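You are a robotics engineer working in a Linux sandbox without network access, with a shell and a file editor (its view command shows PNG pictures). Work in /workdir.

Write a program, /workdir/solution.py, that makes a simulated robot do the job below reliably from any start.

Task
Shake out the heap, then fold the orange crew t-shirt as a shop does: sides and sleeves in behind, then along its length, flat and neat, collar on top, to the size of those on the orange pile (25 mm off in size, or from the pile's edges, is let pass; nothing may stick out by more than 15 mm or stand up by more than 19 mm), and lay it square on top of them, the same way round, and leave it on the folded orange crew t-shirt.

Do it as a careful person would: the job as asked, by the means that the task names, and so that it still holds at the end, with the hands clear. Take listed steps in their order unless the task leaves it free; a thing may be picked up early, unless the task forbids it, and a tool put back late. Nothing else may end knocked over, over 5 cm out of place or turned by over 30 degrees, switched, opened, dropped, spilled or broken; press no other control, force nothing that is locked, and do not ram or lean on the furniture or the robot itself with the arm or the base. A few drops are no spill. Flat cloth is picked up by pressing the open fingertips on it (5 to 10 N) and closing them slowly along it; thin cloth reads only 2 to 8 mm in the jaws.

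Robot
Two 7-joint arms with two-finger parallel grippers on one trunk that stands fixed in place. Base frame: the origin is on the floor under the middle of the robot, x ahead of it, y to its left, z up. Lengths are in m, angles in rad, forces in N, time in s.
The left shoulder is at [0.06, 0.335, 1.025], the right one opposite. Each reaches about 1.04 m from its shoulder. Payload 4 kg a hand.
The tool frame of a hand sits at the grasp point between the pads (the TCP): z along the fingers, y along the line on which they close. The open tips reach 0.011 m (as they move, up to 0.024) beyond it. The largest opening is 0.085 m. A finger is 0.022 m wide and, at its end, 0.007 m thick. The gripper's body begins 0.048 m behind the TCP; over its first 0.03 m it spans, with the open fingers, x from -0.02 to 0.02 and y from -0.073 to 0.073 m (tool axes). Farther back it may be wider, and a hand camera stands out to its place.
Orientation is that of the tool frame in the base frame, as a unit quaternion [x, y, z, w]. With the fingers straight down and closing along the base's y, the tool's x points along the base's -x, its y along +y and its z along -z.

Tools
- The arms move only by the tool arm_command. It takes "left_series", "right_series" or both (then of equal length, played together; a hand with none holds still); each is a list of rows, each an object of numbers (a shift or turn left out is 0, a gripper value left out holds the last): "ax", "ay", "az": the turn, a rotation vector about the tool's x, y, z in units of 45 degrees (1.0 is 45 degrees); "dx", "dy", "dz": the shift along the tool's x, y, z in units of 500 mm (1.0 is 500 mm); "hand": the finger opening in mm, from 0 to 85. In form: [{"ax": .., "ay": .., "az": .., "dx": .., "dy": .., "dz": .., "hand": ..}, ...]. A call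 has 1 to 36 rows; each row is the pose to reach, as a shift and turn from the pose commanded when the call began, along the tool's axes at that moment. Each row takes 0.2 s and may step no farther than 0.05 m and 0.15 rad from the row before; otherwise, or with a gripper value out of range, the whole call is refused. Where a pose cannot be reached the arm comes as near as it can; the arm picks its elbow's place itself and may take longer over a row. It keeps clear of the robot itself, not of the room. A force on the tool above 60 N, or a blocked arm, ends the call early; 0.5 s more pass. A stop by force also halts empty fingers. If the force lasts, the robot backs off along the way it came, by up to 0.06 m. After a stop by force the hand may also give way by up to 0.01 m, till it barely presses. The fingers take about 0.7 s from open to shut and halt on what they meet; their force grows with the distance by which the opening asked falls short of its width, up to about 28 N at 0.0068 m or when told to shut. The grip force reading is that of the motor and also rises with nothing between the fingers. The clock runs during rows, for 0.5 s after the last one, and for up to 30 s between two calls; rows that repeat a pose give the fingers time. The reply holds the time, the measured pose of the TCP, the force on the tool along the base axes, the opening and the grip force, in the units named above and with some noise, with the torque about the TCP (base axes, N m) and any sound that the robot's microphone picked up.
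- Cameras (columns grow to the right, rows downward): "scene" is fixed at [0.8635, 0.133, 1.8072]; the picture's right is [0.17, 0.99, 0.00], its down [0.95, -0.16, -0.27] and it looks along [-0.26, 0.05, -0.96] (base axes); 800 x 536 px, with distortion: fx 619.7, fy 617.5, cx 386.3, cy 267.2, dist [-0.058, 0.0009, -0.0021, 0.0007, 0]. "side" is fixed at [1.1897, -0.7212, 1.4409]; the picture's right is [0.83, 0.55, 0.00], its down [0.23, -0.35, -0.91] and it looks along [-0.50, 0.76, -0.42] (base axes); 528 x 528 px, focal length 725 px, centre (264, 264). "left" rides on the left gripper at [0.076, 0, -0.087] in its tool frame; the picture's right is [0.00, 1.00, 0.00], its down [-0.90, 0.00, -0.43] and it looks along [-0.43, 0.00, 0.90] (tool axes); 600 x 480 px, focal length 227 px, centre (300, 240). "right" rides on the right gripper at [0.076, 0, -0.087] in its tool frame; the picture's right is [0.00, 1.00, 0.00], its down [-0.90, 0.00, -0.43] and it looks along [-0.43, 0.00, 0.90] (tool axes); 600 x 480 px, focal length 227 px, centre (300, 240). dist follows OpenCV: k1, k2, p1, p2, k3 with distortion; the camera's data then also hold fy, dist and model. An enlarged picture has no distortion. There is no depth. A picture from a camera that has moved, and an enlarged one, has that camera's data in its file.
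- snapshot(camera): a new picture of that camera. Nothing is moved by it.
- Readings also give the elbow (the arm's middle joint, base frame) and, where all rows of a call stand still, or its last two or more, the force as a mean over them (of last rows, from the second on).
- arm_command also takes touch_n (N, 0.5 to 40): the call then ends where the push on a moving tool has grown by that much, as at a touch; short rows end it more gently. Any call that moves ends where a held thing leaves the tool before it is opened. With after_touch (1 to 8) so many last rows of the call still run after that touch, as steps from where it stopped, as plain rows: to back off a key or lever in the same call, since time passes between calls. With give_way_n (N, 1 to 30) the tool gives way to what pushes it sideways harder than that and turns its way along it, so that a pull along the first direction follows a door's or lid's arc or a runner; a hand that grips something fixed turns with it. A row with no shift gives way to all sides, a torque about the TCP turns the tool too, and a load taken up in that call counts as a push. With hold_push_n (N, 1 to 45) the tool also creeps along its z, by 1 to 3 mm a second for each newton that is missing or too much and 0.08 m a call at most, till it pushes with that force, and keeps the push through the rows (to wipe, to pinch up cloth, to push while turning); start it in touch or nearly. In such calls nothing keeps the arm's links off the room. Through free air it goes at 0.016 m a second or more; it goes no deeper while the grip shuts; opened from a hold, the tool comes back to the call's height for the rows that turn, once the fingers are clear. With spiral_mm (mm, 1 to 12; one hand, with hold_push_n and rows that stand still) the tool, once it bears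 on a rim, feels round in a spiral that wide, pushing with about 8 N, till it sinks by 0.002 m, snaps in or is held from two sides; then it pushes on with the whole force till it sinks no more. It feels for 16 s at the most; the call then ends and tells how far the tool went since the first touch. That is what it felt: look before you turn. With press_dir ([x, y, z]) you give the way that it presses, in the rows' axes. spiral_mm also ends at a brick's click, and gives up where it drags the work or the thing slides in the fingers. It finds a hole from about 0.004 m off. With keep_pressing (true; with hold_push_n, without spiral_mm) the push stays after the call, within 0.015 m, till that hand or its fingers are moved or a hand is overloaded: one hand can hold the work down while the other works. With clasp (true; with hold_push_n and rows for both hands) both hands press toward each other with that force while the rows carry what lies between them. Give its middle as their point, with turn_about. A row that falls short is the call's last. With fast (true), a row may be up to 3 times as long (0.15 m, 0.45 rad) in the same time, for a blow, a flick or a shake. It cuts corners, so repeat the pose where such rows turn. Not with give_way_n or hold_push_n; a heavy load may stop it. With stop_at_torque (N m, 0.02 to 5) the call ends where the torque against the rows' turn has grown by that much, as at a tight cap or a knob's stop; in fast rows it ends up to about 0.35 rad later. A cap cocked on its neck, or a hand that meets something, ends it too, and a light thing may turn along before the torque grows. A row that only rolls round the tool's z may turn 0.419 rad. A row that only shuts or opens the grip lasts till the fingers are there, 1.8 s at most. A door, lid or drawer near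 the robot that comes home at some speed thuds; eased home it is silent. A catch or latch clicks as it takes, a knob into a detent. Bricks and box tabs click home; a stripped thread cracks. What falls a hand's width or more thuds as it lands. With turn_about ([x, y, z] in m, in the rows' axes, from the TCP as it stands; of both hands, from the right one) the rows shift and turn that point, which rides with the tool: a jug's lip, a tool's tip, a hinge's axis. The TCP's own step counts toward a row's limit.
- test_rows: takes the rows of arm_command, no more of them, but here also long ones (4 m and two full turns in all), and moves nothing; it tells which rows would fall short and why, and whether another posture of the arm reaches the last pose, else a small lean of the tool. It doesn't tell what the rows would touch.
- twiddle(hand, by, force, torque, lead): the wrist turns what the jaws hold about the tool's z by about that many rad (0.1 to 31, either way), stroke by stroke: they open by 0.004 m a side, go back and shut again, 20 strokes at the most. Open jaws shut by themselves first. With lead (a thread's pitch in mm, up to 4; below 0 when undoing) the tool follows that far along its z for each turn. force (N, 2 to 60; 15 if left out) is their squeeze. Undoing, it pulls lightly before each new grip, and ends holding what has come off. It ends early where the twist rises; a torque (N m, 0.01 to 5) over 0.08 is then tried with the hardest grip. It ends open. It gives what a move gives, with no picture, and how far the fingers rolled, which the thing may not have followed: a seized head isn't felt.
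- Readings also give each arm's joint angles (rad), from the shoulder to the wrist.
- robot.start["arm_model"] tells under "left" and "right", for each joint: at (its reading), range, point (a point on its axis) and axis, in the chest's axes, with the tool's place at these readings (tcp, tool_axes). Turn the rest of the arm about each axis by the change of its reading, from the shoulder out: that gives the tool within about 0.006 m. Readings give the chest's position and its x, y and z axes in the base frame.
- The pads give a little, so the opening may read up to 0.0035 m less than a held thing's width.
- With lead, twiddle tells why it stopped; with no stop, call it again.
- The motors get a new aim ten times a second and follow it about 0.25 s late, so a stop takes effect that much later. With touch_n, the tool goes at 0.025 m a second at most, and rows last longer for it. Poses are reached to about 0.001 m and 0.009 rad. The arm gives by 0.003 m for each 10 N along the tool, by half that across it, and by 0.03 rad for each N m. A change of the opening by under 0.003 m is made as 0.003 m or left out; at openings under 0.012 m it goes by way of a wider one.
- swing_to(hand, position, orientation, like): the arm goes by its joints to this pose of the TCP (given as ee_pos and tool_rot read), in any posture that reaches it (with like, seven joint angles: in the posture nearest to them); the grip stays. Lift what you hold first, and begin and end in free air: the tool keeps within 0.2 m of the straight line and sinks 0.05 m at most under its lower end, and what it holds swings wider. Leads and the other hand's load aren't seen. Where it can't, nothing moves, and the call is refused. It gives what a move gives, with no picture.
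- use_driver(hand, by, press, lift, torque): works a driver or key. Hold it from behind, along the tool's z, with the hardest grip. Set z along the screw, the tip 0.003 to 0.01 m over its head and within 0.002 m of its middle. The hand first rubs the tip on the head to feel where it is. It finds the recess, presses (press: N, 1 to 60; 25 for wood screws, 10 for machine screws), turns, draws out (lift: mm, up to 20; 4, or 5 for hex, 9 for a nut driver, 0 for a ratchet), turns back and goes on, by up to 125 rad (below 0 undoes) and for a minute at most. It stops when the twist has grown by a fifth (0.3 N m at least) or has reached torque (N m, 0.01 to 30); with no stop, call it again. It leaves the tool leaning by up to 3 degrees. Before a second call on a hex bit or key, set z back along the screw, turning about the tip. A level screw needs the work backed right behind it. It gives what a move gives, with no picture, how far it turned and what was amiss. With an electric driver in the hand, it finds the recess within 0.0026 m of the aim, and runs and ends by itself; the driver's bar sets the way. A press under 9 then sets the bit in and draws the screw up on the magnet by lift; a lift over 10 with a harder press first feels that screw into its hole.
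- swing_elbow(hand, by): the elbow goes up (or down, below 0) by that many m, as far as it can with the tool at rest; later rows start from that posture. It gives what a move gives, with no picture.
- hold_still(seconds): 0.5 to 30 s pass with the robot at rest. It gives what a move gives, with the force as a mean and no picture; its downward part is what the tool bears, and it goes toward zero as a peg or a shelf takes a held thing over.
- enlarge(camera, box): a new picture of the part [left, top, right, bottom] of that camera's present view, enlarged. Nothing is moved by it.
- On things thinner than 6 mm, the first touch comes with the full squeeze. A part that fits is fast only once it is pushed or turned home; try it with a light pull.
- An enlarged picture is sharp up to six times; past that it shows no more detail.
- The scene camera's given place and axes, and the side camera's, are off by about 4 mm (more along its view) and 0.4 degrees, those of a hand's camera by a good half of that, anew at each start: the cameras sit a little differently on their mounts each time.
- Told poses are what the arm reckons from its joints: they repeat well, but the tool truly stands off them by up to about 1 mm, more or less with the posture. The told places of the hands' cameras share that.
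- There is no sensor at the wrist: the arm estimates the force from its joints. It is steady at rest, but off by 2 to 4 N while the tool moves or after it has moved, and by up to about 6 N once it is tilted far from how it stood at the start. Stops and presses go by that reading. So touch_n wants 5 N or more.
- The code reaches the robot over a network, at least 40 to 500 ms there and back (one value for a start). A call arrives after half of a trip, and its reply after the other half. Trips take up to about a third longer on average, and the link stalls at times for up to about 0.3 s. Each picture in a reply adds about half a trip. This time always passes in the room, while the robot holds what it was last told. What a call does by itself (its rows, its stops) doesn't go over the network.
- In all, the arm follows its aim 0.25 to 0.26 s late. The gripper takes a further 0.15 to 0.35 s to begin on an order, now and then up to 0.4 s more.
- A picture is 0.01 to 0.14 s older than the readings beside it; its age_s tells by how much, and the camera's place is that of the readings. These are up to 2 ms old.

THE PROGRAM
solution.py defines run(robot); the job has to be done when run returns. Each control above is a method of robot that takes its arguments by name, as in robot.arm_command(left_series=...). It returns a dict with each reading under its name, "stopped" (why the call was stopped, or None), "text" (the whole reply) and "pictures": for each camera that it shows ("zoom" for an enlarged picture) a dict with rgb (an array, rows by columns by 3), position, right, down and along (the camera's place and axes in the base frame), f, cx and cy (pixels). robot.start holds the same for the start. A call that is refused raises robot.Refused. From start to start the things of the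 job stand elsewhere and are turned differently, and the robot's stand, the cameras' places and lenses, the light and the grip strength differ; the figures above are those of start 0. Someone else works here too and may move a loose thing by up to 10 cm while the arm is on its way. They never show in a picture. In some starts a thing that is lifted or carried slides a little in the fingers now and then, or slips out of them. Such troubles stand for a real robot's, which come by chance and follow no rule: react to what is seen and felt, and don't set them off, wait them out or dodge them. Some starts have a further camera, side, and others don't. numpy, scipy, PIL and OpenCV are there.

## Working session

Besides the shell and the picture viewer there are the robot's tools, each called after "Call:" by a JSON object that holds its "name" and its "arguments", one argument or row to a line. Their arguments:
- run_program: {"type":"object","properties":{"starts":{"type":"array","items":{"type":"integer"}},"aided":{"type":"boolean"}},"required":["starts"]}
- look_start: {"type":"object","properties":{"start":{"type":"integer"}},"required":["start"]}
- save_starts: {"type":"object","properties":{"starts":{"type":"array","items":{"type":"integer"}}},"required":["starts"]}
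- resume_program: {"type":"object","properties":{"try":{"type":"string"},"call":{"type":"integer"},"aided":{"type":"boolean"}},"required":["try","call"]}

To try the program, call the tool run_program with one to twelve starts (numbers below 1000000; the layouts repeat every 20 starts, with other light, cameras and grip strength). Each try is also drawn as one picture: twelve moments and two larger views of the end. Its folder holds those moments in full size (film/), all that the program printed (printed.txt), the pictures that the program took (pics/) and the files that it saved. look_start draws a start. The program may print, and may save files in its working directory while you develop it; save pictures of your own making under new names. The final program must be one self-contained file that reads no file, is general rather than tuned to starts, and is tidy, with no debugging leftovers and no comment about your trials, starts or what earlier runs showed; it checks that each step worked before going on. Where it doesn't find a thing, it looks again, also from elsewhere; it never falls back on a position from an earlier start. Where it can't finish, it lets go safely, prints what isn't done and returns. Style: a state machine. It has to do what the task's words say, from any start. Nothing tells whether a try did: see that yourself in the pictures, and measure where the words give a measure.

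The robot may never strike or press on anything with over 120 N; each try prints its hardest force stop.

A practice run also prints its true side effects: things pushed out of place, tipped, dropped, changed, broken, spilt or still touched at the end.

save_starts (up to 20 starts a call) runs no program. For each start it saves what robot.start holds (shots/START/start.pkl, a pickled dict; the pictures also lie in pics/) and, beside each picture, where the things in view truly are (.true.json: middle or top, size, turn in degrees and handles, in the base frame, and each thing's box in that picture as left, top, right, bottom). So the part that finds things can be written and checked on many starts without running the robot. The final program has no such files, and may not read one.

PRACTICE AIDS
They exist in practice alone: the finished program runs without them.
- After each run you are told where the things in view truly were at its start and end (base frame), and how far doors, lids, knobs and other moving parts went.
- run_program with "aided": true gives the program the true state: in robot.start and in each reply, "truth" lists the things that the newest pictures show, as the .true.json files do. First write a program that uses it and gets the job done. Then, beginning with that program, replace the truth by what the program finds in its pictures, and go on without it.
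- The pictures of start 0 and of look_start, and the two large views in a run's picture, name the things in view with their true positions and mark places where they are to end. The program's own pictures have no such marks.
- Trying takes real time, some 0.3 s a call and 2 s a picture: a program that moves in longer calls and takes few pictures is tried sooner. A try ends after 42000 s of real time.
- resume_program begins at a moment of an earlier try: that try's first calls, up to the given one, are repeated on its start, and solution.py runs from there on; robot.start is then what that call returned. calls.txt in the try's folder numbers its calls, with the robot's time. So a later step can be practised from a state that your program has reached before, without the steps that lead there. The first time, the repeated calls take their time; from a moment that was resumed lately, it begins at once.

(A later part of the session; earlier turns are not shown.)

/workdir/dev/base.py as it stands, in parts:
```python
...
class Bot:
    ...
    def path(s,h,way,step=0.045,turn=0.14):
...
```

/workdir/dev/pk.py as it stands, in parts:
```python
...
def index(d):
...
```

View /workdir/view/a.png

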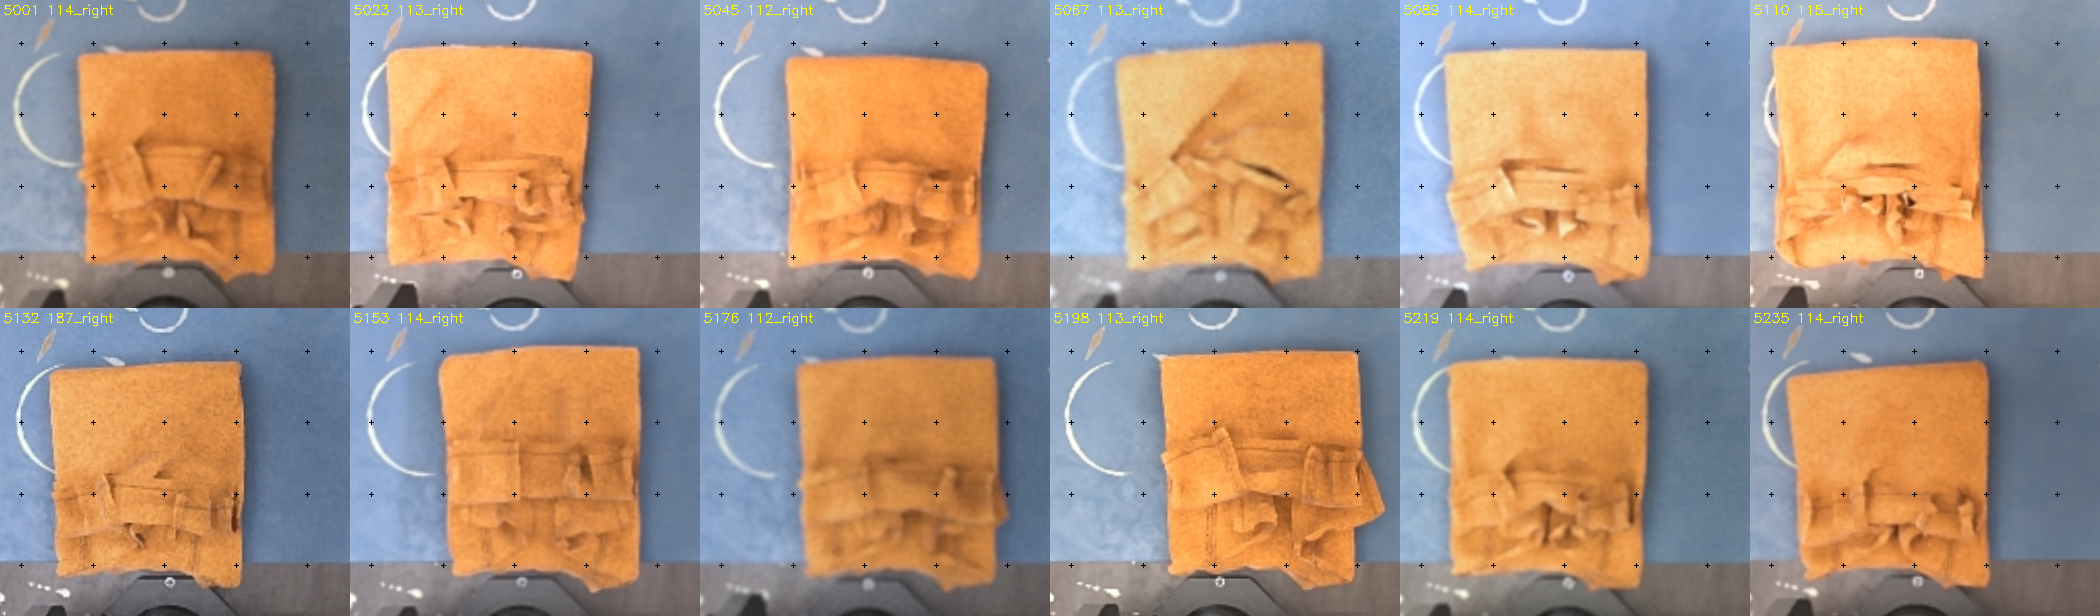

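```bash
cd /workdir; ls runs | tail -14; cat dev/fin2.py; cat dev/tv.py; cat dev/pk.py
```

```text
013_start4219
013_start4222
014_start5001
014_start5023
014_start5045
014_start5067
014_start5089
014_start5110
014_start5132
014_start5153
014_start5176
014_start5198
014_start5219
014_start5235
"""fin2.py out RUNGLOBS : first inspection: outline in the true pile frame and height map"""
import sys,glob,re,cv2,numpy as np
sys.path.insert(0,'/workdir/dev'); from cam import *; from pk import index
from final import measure,pile_of; from hmap import sweep,show
ims=[]
for d in [x for g in sys.argv[2].split(',') for x in sorted(glob.glob(g))]:
    m=[x[0] for x in index(d) if re.search('enlarge.*(view_pile_top|inspect)',x[1])][:2]
    if len(m)<2: continue
    t,o=measure(d,m); print(t); ps=[load(f) for f in m]; c,_=pile_of(d)
    H,C,rgb=sweep(ps,c,0.786,half=(0.23,0.2)); ims.append(np.vstack([o,show(H,C,rgb,0.786,'')[-460:,:400]]))
n=min(len(ims),int(sys.argv[3]) if len(sys.argv)>3 else 4); ims+=[np.zeros_like(ims[0])]*(-len(ims)%n); cv2.imwrite(sys.argv[1],np.vstack([np.hstack(ims[i:i+n]) for i in range(0,len(ims),n)]))
"""tv.py out cols RUNGLOB x0,x1,y0,y1,res z pattern@idx ... : rectified top views with a grid"""
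import sys,glob,re,cv2,numpy as np
sys.path.insert(0,'/workdir/dev'); from cam import *; from pk import index
out,cols=sys.argv[1],int(sys.argv[2]); x0,x1,y0,y1,res=map(float,sys.argv[4].split(',')); z=float(sys.argv[5]); ims=[]
for d in [x for g in sys.argv[3].split(',') for x in sorted(glob.glob(g))]:
    I=index(d)
    for p in sys.argv[6:]:
        p,_,k=p.partition('@'); m=[x for x in I if re.search(p,x[1])]
        for f,_ in (m if k=='*' else [m[int(k or 0)]] if len(m)>int(k or 0)>=-len(m) else [(None,'')]):
            if f is None: ims.append(None); continue
            im=top(load(f),z,x0,x1,y0,y1,res)[...,::-1].copy()
            for x in np.arange(0,1.5,0.1):
                for y in np.arange(-1,1,0.1): cv2.drawMarker(im,(int(round((y1-y)/res)),int(round((x1-x)/res))),(0,0,0),0,5)
            cv2.putText(im,d.split('start')[-1]+' '+f.split('/')[-1][:-4],(3,14),0,0.45,(0,255,255),1); ims.append(im)
Z=np.zeros_like(next(i for i in ims if i is not None)); ims=[Z if i is None else i for i in ims]; ims+=[Z]*(-len(ims)%cols)
cv2.imwrite(out,np.vstack([np.hstack(ims[i:i+cols]) for i in range(0,len(ims),cols)]))
"""pk.py out cols width RUNGLOB pattern[:index] ... : pictures by log pattern"""
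import sys,glob,re,cv2,numpy as np
def index(d):
    fs=sorted(glob.glob(d+'/pics/*.png')); fs=[f for f in fs if '/000_' not in f]
    calls=[l.rstrip('\n') for l in open(d+'/log.txt') if re.match(r'#\d+|   (snapshot|enlarge)',l)]
    out=[]; i=0
    for l in calls:
        if l.startswith('#'): continue
        cam='zoom' if 'enlarge' in l else l.split()[1]
        while i<len(fs) and not fs[i].endswith(cam+'.png'): i+=1
        if i<len(fs): out.append((fs[i],l.strip())); i+=1
    return out
def tile(f,label,w,crop=None):
    im=cv2.imread(f) if f else np.zeros((4,5,3),np.uint8); h=int(w*0.85); s=min(w/im.shape[1],h/im.shape[0]); im=cv2.resize(im,None,fx=s,fy=s,interpolation=cv2.INTER_AREA if s<1 else cv2.INTER_CUBIC)
    t=np.zeros((h,w,3),np.uint8); t[:im.shape[0],:im.shape[1]]=im[:h,:w]; cv2.putText(t,label,(3,14),0,0.45,(0,0,0),3); cv2.putText(t,label,(3,14),0,0.45,(0,255,255),1); return t
if __name__=='__main__':
    out,cols,w=sys.argv[1],int(sys.argv[2]),int(sys.argv[3]); ims=[]
    for d in [x for g in sys.argv[4].split(',') for x in sorted(glob.glob(g))]:
        I=index(d)
        for p in sys.argv[5:]:
            p,_,k=p.partition('@'); m=[x for x in I if re.search(p,x[1])]
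            sel=m if k=='*' else [m[int(k or 0)]] if len(m)>int(k or 0)>=-len(m) else [(None,'')]
            ims+=[tile(f,d.split('start')[-1]+' '+(f or '').split('/')[-1][:-4],w) for f,l in sel]
    ims+=[np.zeros_like(ims[0])]*(-len(ims)%cols)
    cv2.imwrite(out,np.vstack([np.hstack(ims[i:i+cols]) for i in range(0,len(ims),cols)]))
```

```bash
cd /workdir; for s in 5045 5198 5176 5067 5023; do echo "=== $s"; awk '/== STATE fold_length/{f=1} /== STATE carry/{if(f) exit} f' runs/014_start$s/log.txt | grep -v '^     J' | grep -v snapshot | cut -c1-220; done
```

```text
=== 5045
== STATE fold_length
   spot left [0.99, 0.007] deeper 0.0 open 0.038 goal [-0.508, -0.005]
   spot right [0.992, -0.249] deeper 0.0 open 0.038 goal [-0.508, -0.005]
#77 fold_length/fold_length/grasp/grasp[6] t 163.9 wall 6244 L [0.935, 0.022, 0.836] 38.4 0.1 [3.2, -1.3, 2.9] R [0.947, -0.25, 0.846] 37.6 0.1 [0.3, -0.4, -0.5]
#80 fold_length/fold_length/grasp/grasp[4] t 165.6 wall 6288 L [0.992, 0.006, 0.752] 38.4 0.5 [-0.6, -0.6, 8.6] R [0.995, -0.253, 0.749] 38.1 0.8 [-0.5, -0.2, 4.8]
#81 fold_length/grasp/grasp/pinch[6] t 168.4 wall 6468 L [0.992, -0.011, 0.752] 1.9 34.3 [0.8, -0.3, 8.2] R [0.996, -0.236, 0.75] 3.5 34.0 [-0.2, -0.9, 8.9]
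#82 fold_length/grasp/grasp/pinch[1] t 169.9 wall 6558 L [0.99, -0.008, 0.762] 1.9 33.6 [2.8, -1.3, 0.8] R [0.991, -0.238, 0.758] 3.5 34.1 [0.7, -1.7, -2.5]
#83 fold_length/fold_length[16] t 173.8 wall 6762 L [0.48, -0.014, 0.781] 1.9 33.6 [4.2, -0.8, -1.3] R [0.485, -0.244, 0.784] 3.5 33.9 [0.4, -1.2, -1.4]
#84 fold_length/fold_length/look/release[9] t 178.6 wall 6954 L [0.492, 0.141, 1.289] 85.1 0.2 [3.0, -0.5, -2.7] R [0.491, -0.201, 1.289] 85.1 0.0 [0.2, 0.9, -1.0]
#85 fold_length/fold_length/look/swing[0] t 182.0 wall 6967 L [0.49, 0.14, 1.29] 85.1 0.0 [2.8, -0.7, 0.1] R [0.491, -0.201, 1.289] 85.1 0.1 [-0.3, 0.2, -1.4]
#86 fold_length/fold_length/look/swing[0] t 184.3 wall 6976 L [0.49, 0.14, 1.29] 85.1 0.0 [1.1, -1.5, -1.7] R [0.49, -0.2, 1.29] 85.1 0.1 [0.5, 2.4, -2.5]
   packet [0.37, -0.126] -1.1 0.316 0.274
=== 5198
== STATE fold_length
   spot left [0.976, -0.031] deeper 0.0 open 0.038 goal [-0.46, -0.008]
   spot right [0.981, -0.293] deeper 0.0 open 0.038 goal [-0.46, -0.008]
#77 fold_length/fold_length/grasp/grasp[6] t 176.8 wall 6809 L [0.923, -0.015, 0.84] 38.4 0.0 [-2.3, -0.3, 3.3] R [0.939, -0.294, 0.847] 37.8 0.0 [0.6, 0.6, 1.0]
#80 fold_length/fold_length/grasp/grasp[4] t 179.1 wall 6847 L [0.975, -0.03, 0.752] 38.7 0.7 [-4.0, 1.2, 9.7] R [0.982, -0.293, 0.749] 37.8 1.1 [-1.3, 0.5, 6.5]
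#81 fold_length/grasp/grasp/pinch[6] t 181.4 wall 6968 L [0.975, -0.046, 0.753] 1.9 40.9 [-4.3, 2.6, 8.4] R [0.982, -0.277, 0.75] 2.9 40.1 [-1.8, -1.2, 7.9]
#82 fold_length/grasp/grasp/pinch[1] t 183.1 wall 7081 L [0.973, -0.043, 0.763] 1.9 40.8 [-1.2, 1.2, 0.3] R [0.978, -0.278, 0.762] 2.9 41.0 [0.2, -1.0, -1.2]
#83 fold_length/fold_length[14] t 186.7 wall 7331 L [0.515, -0.053, 0.78] 1.9 40.8 [-1.6, 0.6, 0.7] R [0.516, -0.284, 0.782] 2.9 41.2 [0.9, 1.0, -0.4]
#84 fold_length/fold_length/look/release[9] t 191.6 wall 7478 L [0.492, 0.139, 1.291] 85.1 0.1 [-0.8, 0.7, -0.6] R [0.492, -0.198, 1.288] 85.1 0.0 [-0.4, -0.7, -0.1]
#85 fold_length/fold_length/look/swing[0] t 195.8 wall 7492 L [0.49, 0.14, 1.29] 85.1 0.2 [-0.8, -0.4, 0.2] R [0.492, -0.198, 1.288] 85.1 0.0 [-0.1, -0.9, -1.1]
#86 fold_length/fold_length/look/swing[0] t 197.8 wall 7500 L [0.49, 0.14, 1.29] 85.1 0.0 [-0.7, -0.3, -0.1] R [0.491, -0.2, 1.289] 85.1 0.1 [1.1, -0.2, -0.4]
   packet [0.36, -0.178] 2.6 0.345 0.284
=== 5176
== STATE fold_length
   spot left [0.982, -0.013] deeper 0.0 open 0.038 goal [-0.49, -0.003]
   spot right [0.983, -0.275] deeper 0.0 open 0.038 goal [-0.49, -0.003]
#77 fold_length/fold_length/grasp/grasp[6] t 164.7 wall 6374 L [0.928, 0.005, 0.829] 38.5 0.1 [0.6, -1.2, -1.0] R [0.936, -0.278, 0.834] 38.0 0.0 [1.1, -1.9, 1.1]
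#80 fold_length/fold_length/grasp/grasp[4] t 166.7 wall 6425 L [0.988, -0.012, 0.752] 38.5 0.2 [0.2, 1.2, 1.0] R [0.989, -0.276, 0.749] 38.5 0.9 [0.5, -0.2, 2.0]
#81 fold_length/grasp/grasp/pinch[6] t 173.3 wall 6825 L [0.991, -0.029, 0.752] 5.2 4.9 [-1.5, 1.3, 7.4] R [0.99, -0.261, 0.749] 3.1 39.6 [-1.0, -1.6, 8.4]
#82 fold_length/grasp/grasp/pinch[1] t 175.7 wall 6964 L [0.989, -0.026, 0.764] 3.1 39.9 [-0.3, 1.3, -2.2] R [0.99, -0.262, 0.77] 3.1 39.3 [-0.1, -0.6, -1.0]
#83 fold_length/fold_length[15] t 179.5 wall 7236 L [0.498, -0.03, 0.783] 3.1 40.2 [0.8, 0.7, -1.8] R [0.499, -0.265, 0.78] 3.1 39.5 [1.4, -0.8, 0.4]
#84 fold_length/fold_length/look/release[9] t 183.2 wall 7377 L [0.491, 0.141, 1.291] 85.3 0.2 [0.3, 2.3, 0.6] R [0.49, -0.199, 1.29] 85.3 0.0 [0.9, -1.7, 0.6]
#85 fold_length/fold_length/look/swing[0] t 186.7 wall 7390 L [0.49, 0.14, 1.291] 85.3 0.0 [-1.3, 0.5, -0.4] R [0.491, -0.199, 1.29] 85.3 0.0 [1.0, -0.4, 0.5]
#86 fold_length/fold_length/look/swing[0] t 188.8 wall 7399 L [0.49, 0.14, 1.29] 85.3 0.0 [0.2, 1.7, -0.6] R [0.49, -0.2, 1.291] 85.3 0.0 [-0.1, -1.0, -0.5]
   packet [0.362, -0.153] 1.2 0.335 0.284
=== 5067
== STATE fold_length
   spot left [0.992, 0.015] deeper 0.0 open 0.038 goal [-0.516, 0.006]
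   spot right [0.989, -0.251] deeper 0.0 open 0.038 goal [-0.516, 0.006]
#77 fold_length/fold_length/grasp/grasp[6] t 184.9 wall 6674 L [0.935, 0.027, 0.828] 37.7 0.0 [1.8, 2.4, -1.2] R [0.943, -0.25, 0.84] 38.1 0.1 [-1.7, 1.6, 1.1]
#80 fold_length/fold_length/grasp/grasp[4] t 188.1 wall 6721 L [0.999, 0.021, 0.752] 37.7 0.1 [-1.4, 3.4, 3.8] R [0.994, -0.248, 0.749] 38.1 0.3 [-0.5, 1.5, 3.6]
#81 fold_length/grasp/grasp/pinch[6] t 190.8 wall 6865 L [1.0, 0.003, 0.752] 2.4 40.2 [-1.7, 2.8, 7.2] R [0.995, -0.232, 0.749] 1.7 40.0 [-4.9, 1.8, 8.2]
#82 fold_length/grasp/grasp/pinch[1] t 192.7 wall 6977 L [0.999, 0.005, 0.766] 2.4 39.9 [1.8, 3.6, 1.3] R [0.993, -0.232, 0.765] 1.7 40.1 [-3.3, 1.3, -1.4]
#83 fold_length/fold_length[16] t 197.9 wall 7338 L [0.479, 0.011, 0.779] 2.4 39.8 [0.7, 1.6, 2.1] R [0.481, -0.226, 0.779] 1.7 39.8 [-3.5, 0.9, 0.1]
#84 fold_length/fold_length/look/release[9] t 202.8 wall 7513 L [0.489, 0.137, 1.29] 85.3 0.0 [-0.3, 0.8, 1.2] R [0.49, -0.201, 1.29] 85.3 0.0 [-0.7, 2.6, -2.3]
#85 fold_length/fold_length/look/swing[0] t 206.6 wall 7529 L [0.49, 0.14, 1.29] 85.3 0.1 [1.2, 1.4, -0.7] R [0.49, -0.201, 1.289] 85.3 0.0 [-0.8, 2.0, -1.9]
#86 fold_length/fold_length/look/swing[0] t 209.7 wall 7540 L [0.49, 0.14, 1.29] 85.3 0.0 [1.5, 1.8, -0.3] R [0.49, -0.2, 1.289] 85.3 0.0 [-0.3, 0.3, 0.1]
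   packet [0.357, -0.113] 1.1 0.347 0.282
=== 5023
== STATE fold_length
   spot left [1.005, 0.045] deeper 0.0 open 0.038 goal [-0.499, 0.029]
   spot right [0.99, -0.209] deeper 0.0 open 0.038 goal [-0.499, 0.029]
#77 fold_length/fold_length/grasp/grasp[6] t 177.7 wall 6963 L [0.946, 0.06, 0.819] 37.6 0.0 [0.9, -1.3, -3.7] R [0.942, -0.208, 0.839] 38.0 0.0 [1.4, 2.9, -0.5]
#80 fold_length/fold_length/grasp/grasp[4] t 180.6 wall 7046 L [1.005, 0.04, 0.758] 37.6 0.0 [2.0, -0.4, -1.0] R [0.991, -0.21, 0.75] 38.0 0.4 [1.8, 3.7, 0.9]
#81 fold_length/grasp/grasp/pinch[6] t 187.2 wall 7466 L [1.009, 0.023, 0.753] 4.4 4.7 [-2.2, 0.4, 7.6] R [0.993, -0.193, 0.751] 6.0 5.9 [-3.0, 3.6, 7.8]
#82 fold_length/grasp/grasp/pinch[1] t 189.5 wall 7608 L [1.006, 0.025, 0.763] 3.2 44.2 [0.1, -1.2, -1.5] R [0.989, -0.195, 0.762] 3.6 43.8 [-2.4, 0.9, -3.9]
#83 fold_length/fold_length[15] t 193.5 wall 7893 L [0.503, 0.053, 0.782] 3.2 44.1 [2.2, 0.9, 0.2] R [0.494, -0.166, 0.782] 3.6 44.4 [0.8, 3.0, -0.6]
#84 fold_length/fold_length/look/release[9] t 198.5 wall 8057 L [0.49, 0.141, 1.291] 84.8 0.0 [0.8, -0.5, 0.1] R [0.493, -0.2, 1.29] 85.2 0.1 [0.0, 1.2, -1.3]
#85 fold_length/fold_length/look/swing[0] t 202.2 wall 8073 L [0.49, 0.14, 1.29] 84.8 0.1 [0.0, -0.6, -1.9] R [0.493, -0.2, 1.29] 85.2 0.1 [2.3, 1.3, 0.4]
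#86 fold_length/fold_length/look/swing[0] t 208.7 wall 8106 L [0.49, 0.14, 1.29] 84.8 0.1 [0.2, -1.9, -2.2] R [0.49, -0.2, 1.29] 85.2 0.2 [-0.6, 3.5, -1.1]
   packet [0.368, -0.052] -2.2 0.333 0.28
```

```bash
cd /workdir; python3 dev/tv.py view/b.png 6 'runs/014*' 0.33,1.12,-0.35,0.14,0.0016 0.75 'right.*fold_side/look@1'; python3 - <<'E'
import sys; sys.path.insert(0,'dev')
from pk import index
for f,l in index('runs/014_start5198')[:60]: print(f.split('/')[-1],l)
E
```

```text
005_left.png snapshot left call 3 begin/begin/picture
007_left.png snapshot left call 5 begin/begin/picture
010_left.png snapshot left call 7 begin/begin/look/picture
011_right.png snapshot right call 8 begin/begin/look/picture
013_right.png snapshot right call 10 pick/grasp/grasp/picture
023_left.png snapshot left call 17 <genexpr>/lay_tail/look/picture
026_left.png snapshot left call 19 trail/grasp/grasp/picture
039_left.png snapshot left call 29 exchange/look/picture
042_left.png snapshot left call 31 exchange/grasp/grasp/picture
055_left.png snapshot left call 41 hang/look/picture
056_right.png snapshot right call 42 hang/look/picture
059_left.png snapshot left call 44 take_hem/grasp/grasp/picture
060_right.png snapshot right call 45 take_hem/grasp/grasp/picture
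073_left.png snapshot left call 55 draw_flat/look/picture
074_right.png snapshot right call 56 draw_flat/look/picture
077_left.png snapshot left call 58 fold_side/grasp/grasp/picture
078_right.png snapshot right call 59 fold_side/grasp/grasp/picture
085_left.png snapshot left call 65 fold_side/fold_side/look/picture
086_right.png snapshot right call 66 fold_side/fold_side/look/picture
089_right.png snapshot right call 68 fold_side/grasp/grasp/picture
090_left.png snapshot left call 69 fold_side/grasp/grasp/picture
097_left.png snapshot left call 75 fold_side/fold_side/look/picture
098_right.png snapshot right call 76 fold_side/fold_side/look/picture
101_left.png snapshot left call 78 fold_length/grasp/grasp/picture
102_right.png snapshot right call 79 fold_length/grasp/grasp/picture
112_left.png snapshot left call 87 fold_length/fold_length/look/picture
113_right.png snapshot right call 88 fold_length/fold_length/look/picture
115_zoom.png enlarge left call 90 carry/<genexpr>/over_pile
117_left.png snapshot left call 92 carry/grasp/grasp/picture
118_right.png snapshot right call 93 carry/grasp/grasp/picture
131_zoom.png enlarge left call 104 faults/view_pile_top/view_pile_top/over_pile
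134_zoom.png enlarge left call 106 faults/view_pile_top/view_pile_top/over_pile
135_side.png snapshot side call 107 inspect
137_zoom.png enlarge left call 109 take_off/view_pile_top/view_pile_top/over_pile
139_zoom.png enlarge left call 111 take_off/view_pile_top/view_pile_top/over_pile
149_right.png snapshot right call 119 <genexpr>/lay_tail/look/picture
151_right.png snapshot right call 121 <genexpr>/lay_tail/look/picture
153_right.png snapshot right call 123 trail/grasp/grasp/picture
169_left.png snapshot left call 137 <genexpr>/lay_tail/look/picture
171_left.png snapshot left call 139 trail/grasp/grasp/picture
183_left.png snapshot left call 149 exchange/look/picture
185_left.png snapshot left call 151 exchange/grasp/grasp/picture
202_left.png snapshot left call 166 draw_flat/look/picture
203_right.png snapshot right call 167 draw_flat/look/picture
205_left.png snapshot left call 169 fold_side/grasp/grasp/picture
206_right.png snapshot right call 170 fold_side/grasp/grasp/picture
213_left.png snapshot left call 176 fold_side/fold_side/look/picture
214_right.png snapshot right call 177 fold_side/fold_side/look/picture
216_right.png snapshot right call 179 fold_side/grasp/grasp/picture
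217_left.png snapshot left call 180 fold_side/grasp/grasp/picture
225_left.png snapshot left call 187 fold_side/fold_side/look/picture
226_right.png snapshot right call 188 fold_side/fold_side/look/picture
227_scene.png snapshot scene call 189
228_side.png snapshot side call 190
230_left.png snapshot left call 192 recover/look/picture
231_right.png snapshot right call 193 recover/look/picture
233_right.png snapshot right call 195 pick/grasp/grasp/picture
241_left.png snapshot left call 202 <genexpr>/lay_tail/look/picture
243_left.png snapshot left call 204 trail/grasp/grasp/picture
256_left.png snapshot left call 216 exchange/look/picture
```

View /workdir/view/b.png

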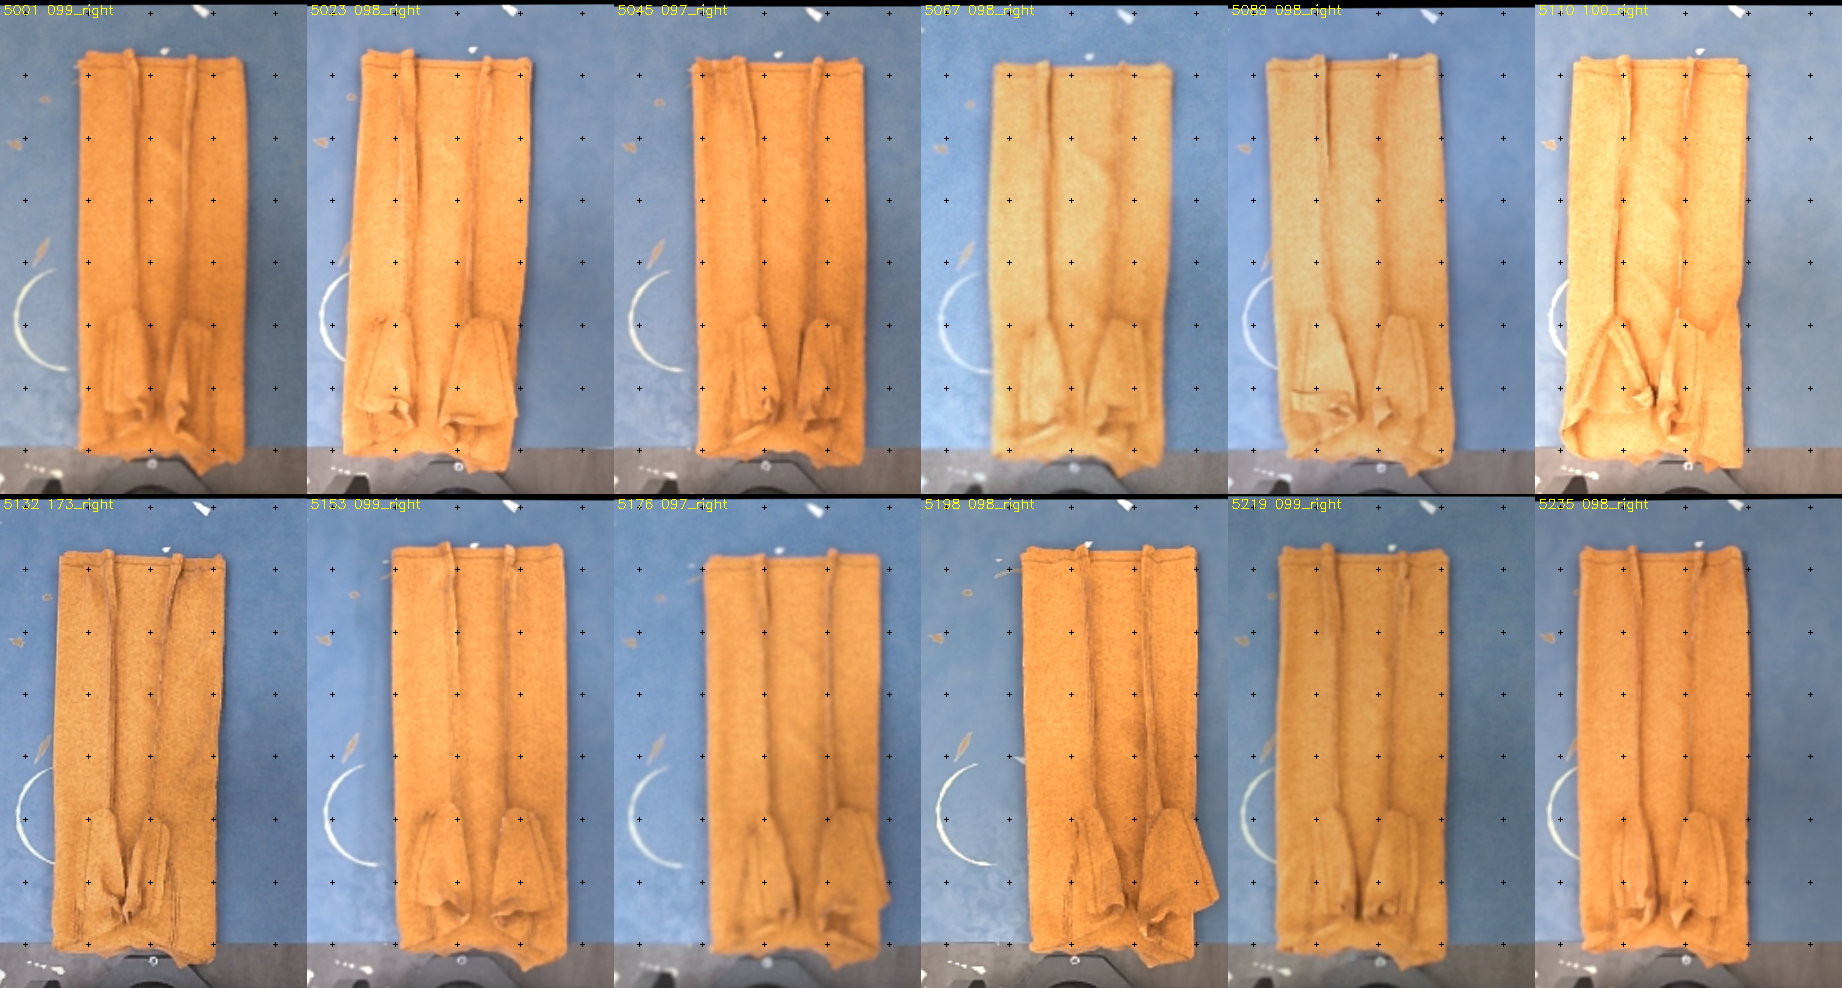

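```bash
cd /workdir; python3 dev/tv.py view/b.png 4 'runs/014*' 0.33,0.72,-0.5,0.26,0.0016 0.745 'right.*draw_flat/look@0'; grep -h "after side right" runs/014*/log.txt | cut -c1-150
```

```text
   after side right [135, 135, 134, 133, 131, 128, 127, 127] [127, 127, 132, 135, 137, 138, 139, 135]
   after side right [144, 141, 139, 136, 132, 126, 121, 119] [132, 131, 139, 146, 148, 152, 151, 153]
   after side right [132, 129, 131, 128, 126, 125, 125, 126] [132, 135, 137, 142, 144, 145, 147, 148]
   after side right [142, 137, 139, 141, 139, 134, 130, 126] [131, 133, 135, 145, 150, 152, 154, 159]
   after side right [134, 135, 135, 136, 135, 133, 132, 133] [142, 140, 141, 140, 142, 143, 140, 142]
   after side right [165, 156, 155, 148, 145, 142, 137, 128] [117, 120, 119, 130, 135, 138, 143, 148]
   after side right [147, 139, 140, 140, 137, 133, 128, 124] [115, 117, 120, 124, 129, 135, 138, 142]
   after side right [140, 138, 138, 139, 139, 139, 138, 136] [134, 134, 136, 139, 141, 141, 141, 140]
   after side right [132, 131, 130, 129, 124, 124, 121, 122] [155, 144, 140, 145, 150, 155, 157, 158]
   after side right [121, 118, 120, 120, 119, 117, 117, 117] [184, 162, 152, 155, 157, 161, 163, 164]
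   after side right [136, 138, 140, 142, 146, 148, 150, 149] [151, 205, 167, 153, 147, 142, 139, 135]
   after side right [137, 134, 132, 130, 125, 119, 115, 114] [136, 136, 138, 145, 149, 151, 152, 154]
   after side right [134, 132, 132, 132, 130, 129, 125, 121] [132, 134, 136, 142, 146, 146, 145, 139]
```

View /workdir/view/b.png

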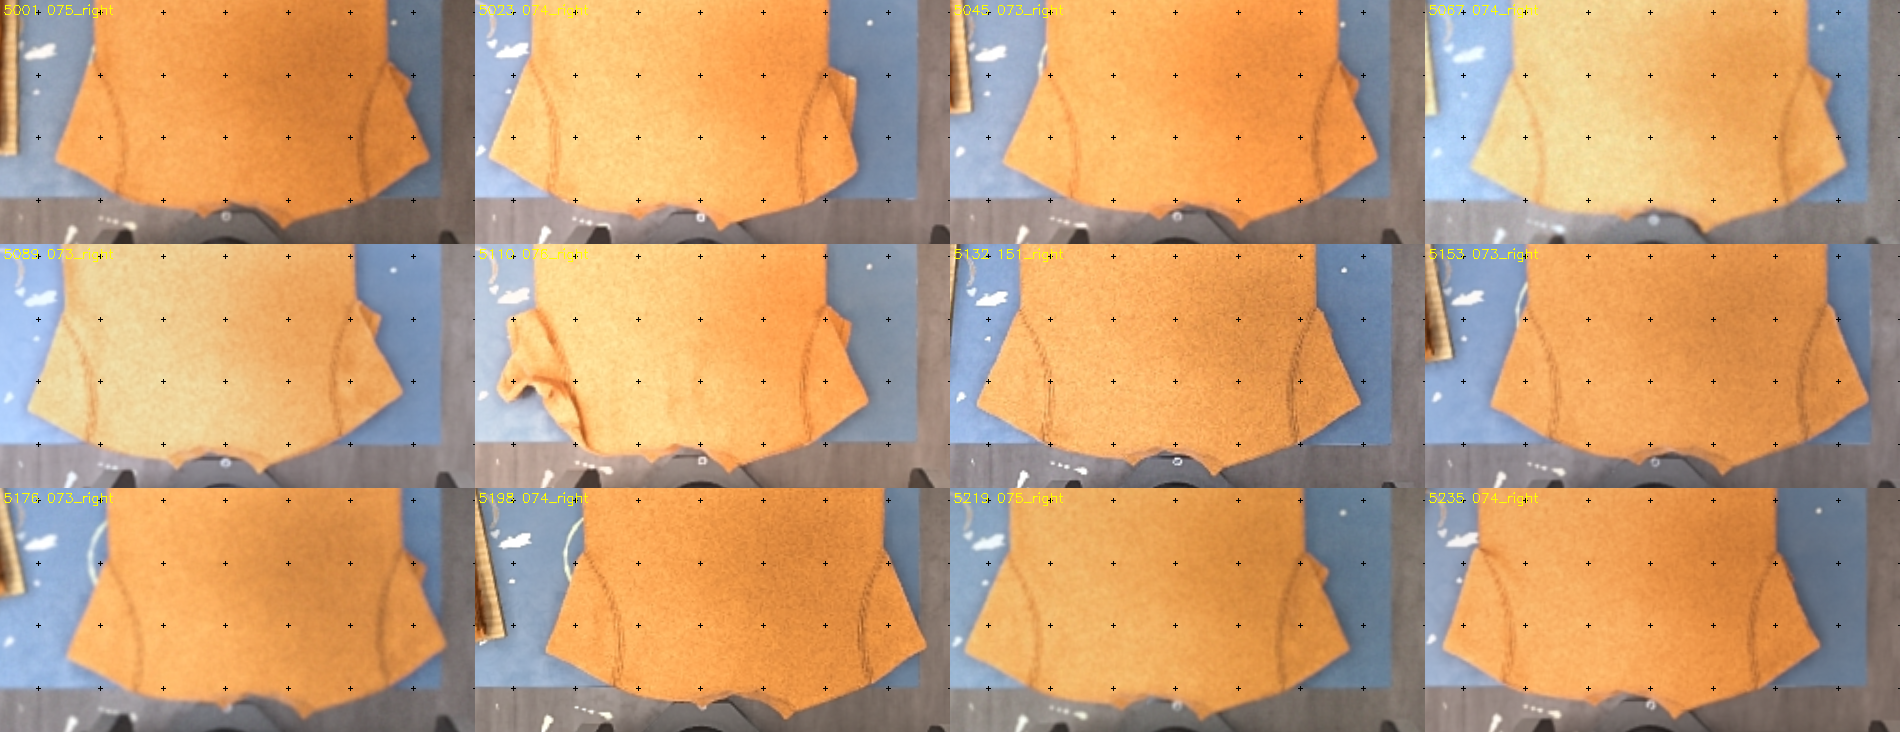

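```bash
cd /workdir; for d in runs/014* ; do echo "== ${d##*start} $(grep -m1 '== measured' $d/log.txt | sed 's/.*lane/lane/;s/top.*//')"; awk '/== STATE fold_sides/{f=1} /== STATE fold_length/{if(f) exit} f' $d/log.txt | grep -E 'spot|fold_side/fold_side\[|pinch\[1\]' | tail -4 | sed -E 's/^#[0-9]+ [a-z_/]*//; s/wall [0-9]+//; s/deeper//; s/ \[-?[0-9.]+, -?[0-9.]+, -?[0-9.]+\] R/ R/' | cut -c1-120; done
```

```text
== 5001 lane -0.124 pile [0.654, 0.381] 1.7 0.361 0.298 
   spot right [1.013, -0.344]  0.0 open 0.033 goal [-0.003, 0.16]
   spot left [0.479, -0.416]  0.0 open 0.038 goal [-0.005, 0.258]
[1] t 178.6  L [0.476, -0.419, 0.766] 3.5 37.6 R [1.013, -0.345, 0.77] 2.7 37.9 [-2.0, 1.3, -1.5]
[9] t 181.2  L [0.472, -0.162, 0.764] 3.5 37.5 R [1.01, -0.184, 0.76] 2.7 37.7 [-2.2, 1.7, -0.2]
== 5023 lane -0.072 pile [0.656, 0.439] 3.9 0.362 0.299 
   spot right [1.006, -0.292]  0.0 open 0.033 goal [0.001, 0.129]
   spot left [0.459, -0.342]  0.0 open 0.038 goal [0.001, 0.243]
[1] t 165.8  L [0.457, -0.346, 0.767] 2.0 43.6 R [1.006, -0.294, 0.756] 2.8 43.6 [-0.1, 1.9, -3.8]
[9] t 169.1  L [0.459, -0.104, 0.762] 2.0 43.9 R [1.006, -0.165, 0.76] 2.8 44.2 [0.7, 2.7, -3.6]
== 5045 lane -0.124 pile [0.71, 0.393] 6.1 0.363 0.296 
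   spot right [1.007, -0.336]  0.0 open 0.033 goal [-0.005, 0.14]
   spot left [0.477, -0.411]  0.0 open 0.038 goal [-0.008, 0.23]
[1] t 152.6  L [0.477, -0.414, 0.763] 3.5 33.8 R [1.01, -0.339, 0.76] 3.2 33.8 [2.1, 0.1, -1.2]
[9] t 155.8  L [0.47, -0.186, 0.763] 3.2 33.9 R [1.008, -0.2, 0.766] 3.2 33.3 [-0.8, 0.1, -2.0]
== 5067 lane -0.108 pile [0.697, 0.416] 8.4 0.363 0.298 
   spot right [1.001, -0.328]  0.0 open 0.033 goal [-0.004, 0.137]
   spot left [0.469, -0.404]  0.0 open 0.038 goal [-0.008, 0.252]
[1] t 171.7  L [0.471, -0.403, 0.768] 2.4 39.7 R [1.006, -0.326, 0.764] 2.0 39.9 [-2.2, 0.8, -0.3]
[9] t 175.4  L [0.464, -0.15, 0.762] 2.4 39.8 R [1.001, -0.189, 0.757] 2.0 39.9 [-3.3, 1.5, 0.9]
== 5089 lane -0.06 pile [0.705, 0.449] -15.0 0.364 0.303 
   spot right [1.01, -0.28]  0.0 open 0.033 goal [-0.006, 0.148]
   spot left [0.491, -0.375]  0.0 open 0.038 goal [-0.011, 0.255]
[1] t 147.7  L [0.494, -0.376, 0.765] 3.5 25.0 R [1.017, -0.281, 0.772] 2.3 26.1 [-2.6, 1.7, 2.3]
[9] t 150.2  L [0.482, -0.122, 0.762] 3.5 25.5 R [1.01, -0.132, 0.762] 2.3 25.7 [-1.0, 0.0, 0.7]
== 5110 lane -0.06 pile [0.635, 0.453] 1.3 0.362 0.302 
   spot right [1.015, -0.277]  0.0 open 0.033 goal [-0.006, 0.157]
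   spot left [0.485, -0.361]  0.0 open 0.038 goal [-0.011, 0.273]
[1] t 172.4  L [0.485, -0.357, 0.765] 3.6 36.5 R [1.012, -0.276, 0.759] 2.4 35.8 [-0.4, -0.4, -0.8]
[9] t 174.9  L [0.475, -0.085, 0.762] 3.2 35.9 R [1.006, -0.118, 0.763] 2.4 35.4 [-1.3, -0.1, 0.4]
== 5132 lane -0.086 pile [0.703, 0.399] -4.2 0.361 0.297 
   spot right [1.008, -0.31]  0.0 open 0.033 goal [-0.003, 0.16]
   spot left [0.477, -0.387]  0.0 open 0.038 goal [-0.006, 0.282]
[1] t 314.4  L [0.481, -0.388, 0.767] 4.6 21.1 R [1.01, -0.309, 0.762] 2.7 20.6 [0.0, -0.8, -1.0]
[9] t 317.8  L [0.475, -0.108, 0.764] 4.6 20.2 R [1.007, -0.15, 0.76] 2.7 20.9 [-2.2, -0.6, 0.4]
== 5153 lane -0.137 pile [0.689, 0.4] 12.7 0.365 0.299 
   spot right [1.018, -0.36]  0.0 open 0.033 goal [-0.004, 0.17]
   spot left [0.475, -0.431]  0.0 open 0.038 goal [-0.006, 0.251]
[1] t 162.7  L [0.475, -0.427, 0.766] 2.9 30.1 R [1.015, -0.36, 0.765] 2.9 29.6 [0.4, 0.6, 0.6]
[9] t 166.0  L [0.469, -0.176, 0.762] 2.9 29.4 R [1.011, -0.19, 0.759] 2.9 29.3 [-0.4, -1.0, 2.5]
== 5176 lane -0.133 pile [0.702, 0.406] 14.0 0.366 0.297 
   spot right [1.008, -0.352]  0.0 open 0.033 goal [-0.005, 0.131]
   spot left [0.469, -0.423]  0.0 open 0.038 goal [-0.008, 0.215]
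[1] t 152.6  L [0.469, -0.423, 0.766] 2.1 39.3 R [1.01, -0.355, 0.762] 3.1 39.6 [1.3, -0.8, 0.2]
[9] t 155.8  L [0.461, -0.207, 0.762] 2.1 40.0 R [1.005, -0.225, 0.761] 3.1 39.7 [0.6, -1.8, 0.8]
== 5198 lane -0.14 pile [0.632, 0.393] 13.1 0.363 0.296 
   spot right [1.018, -0.366]  0.0 open 0.033 goal [-0.004, 0.137]
   spot left [0.46, -0.425]  0.0 open 0.038 goal [-0.006, 0.19]
[1] t 165.3  L [0.459, -0.425, 0.763] 2.6 40.7 R [1.016, -0.367, 0.76] 1.9 40.2 [-1.3, 0.0, -1.2]
[8] t 167.8  L [0.454, -0.235, 0.763] 2.6 40.7 R [1.011, -0.229, 0.761] 1.9 40.4 [1.0, 0.4, 0.2]
== 5219 lane -0.072 pile [0.639, 0.437] 2.8 0.364 0.301 
   spot right [1.007, -0.284]  0.0 open 0.033 goal [-0.004, 0.132]
   spot left [0.477, -0.369]  0.0 open 0.038 goal [-0.008, 0.259]
[1] t 182.5  L [0.478, -0.372, 0.765] 2.5 38.6 R [1.01, -0.286, 0.767] 2.8 39.0 [1.5, 0.5, -0.4]
[9] t 186.0  L [0.47, -0.113, 0.763] 2.5 38.6 R [1.006, -0.154, 0.757] 2.8 39.4 [-0.2, 1.4, 0.8]
== 5235 lane -0.066 pile [0.67, 0.438] -19.3 0.364 0.304 
   spot right [1.009, -0.284]  0.0 open 0.033 goal [-0.004, 0.148]
   spot left [0.477, -0.363]  0.0 open 0.038 goal [-0.006, 0.255]
[1] t 154.3  L [0.473, -0.365, 0.768] 3.3 28.2 R [1.006, -0.285, 0.767] 2.9 27.3 [-2.2, -1.0, 1.6]
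[9] t 157.5  L [0.467, -0.11, 0.763] 3.3 28.2 R [1.001, -0.139, 0.759] 2.9 27.6 [0.6, -2.8, 2.5]
```

```bash
cd /workdir; python3 dev/fin2.py view/b.png 'runs/014_start5067,runs/014_start5198,runs/014_start5235,runs/014_start5176' 4; python3 dev/pk.py view/c.png 4 500 'runs/014_start5067,runs/014_start5198,runs/014_start5235,runs/014_start5176' 'side.*inspect@0' 'enlarge.*view_pile_top@0'
```

```text
5067 L  150  149  149  143  141  137  141 | R -131 -137 -159 -147 -142 -143 -143 | near -181 -191 -196 far  180 | size 311 x 377
5198 L  154  153  150  142  137  133  135 | R -132 -147 -148 -143 -141 -136 -140 | near -181 -186 -180 far  182 | size 304 x 370
5235 L  152  154  155  150  142  139  134 | R -140 -145 -142 -143 -142 -133 -136 | near -170 -182 -183 far  177 | size 301 x 362
5176 L  152  153  147  142  136  130  132 | R -133 -139 -144 -142 -137 -139 -142 | near -173 -178 -172 far  185 | size 297 x 364
```

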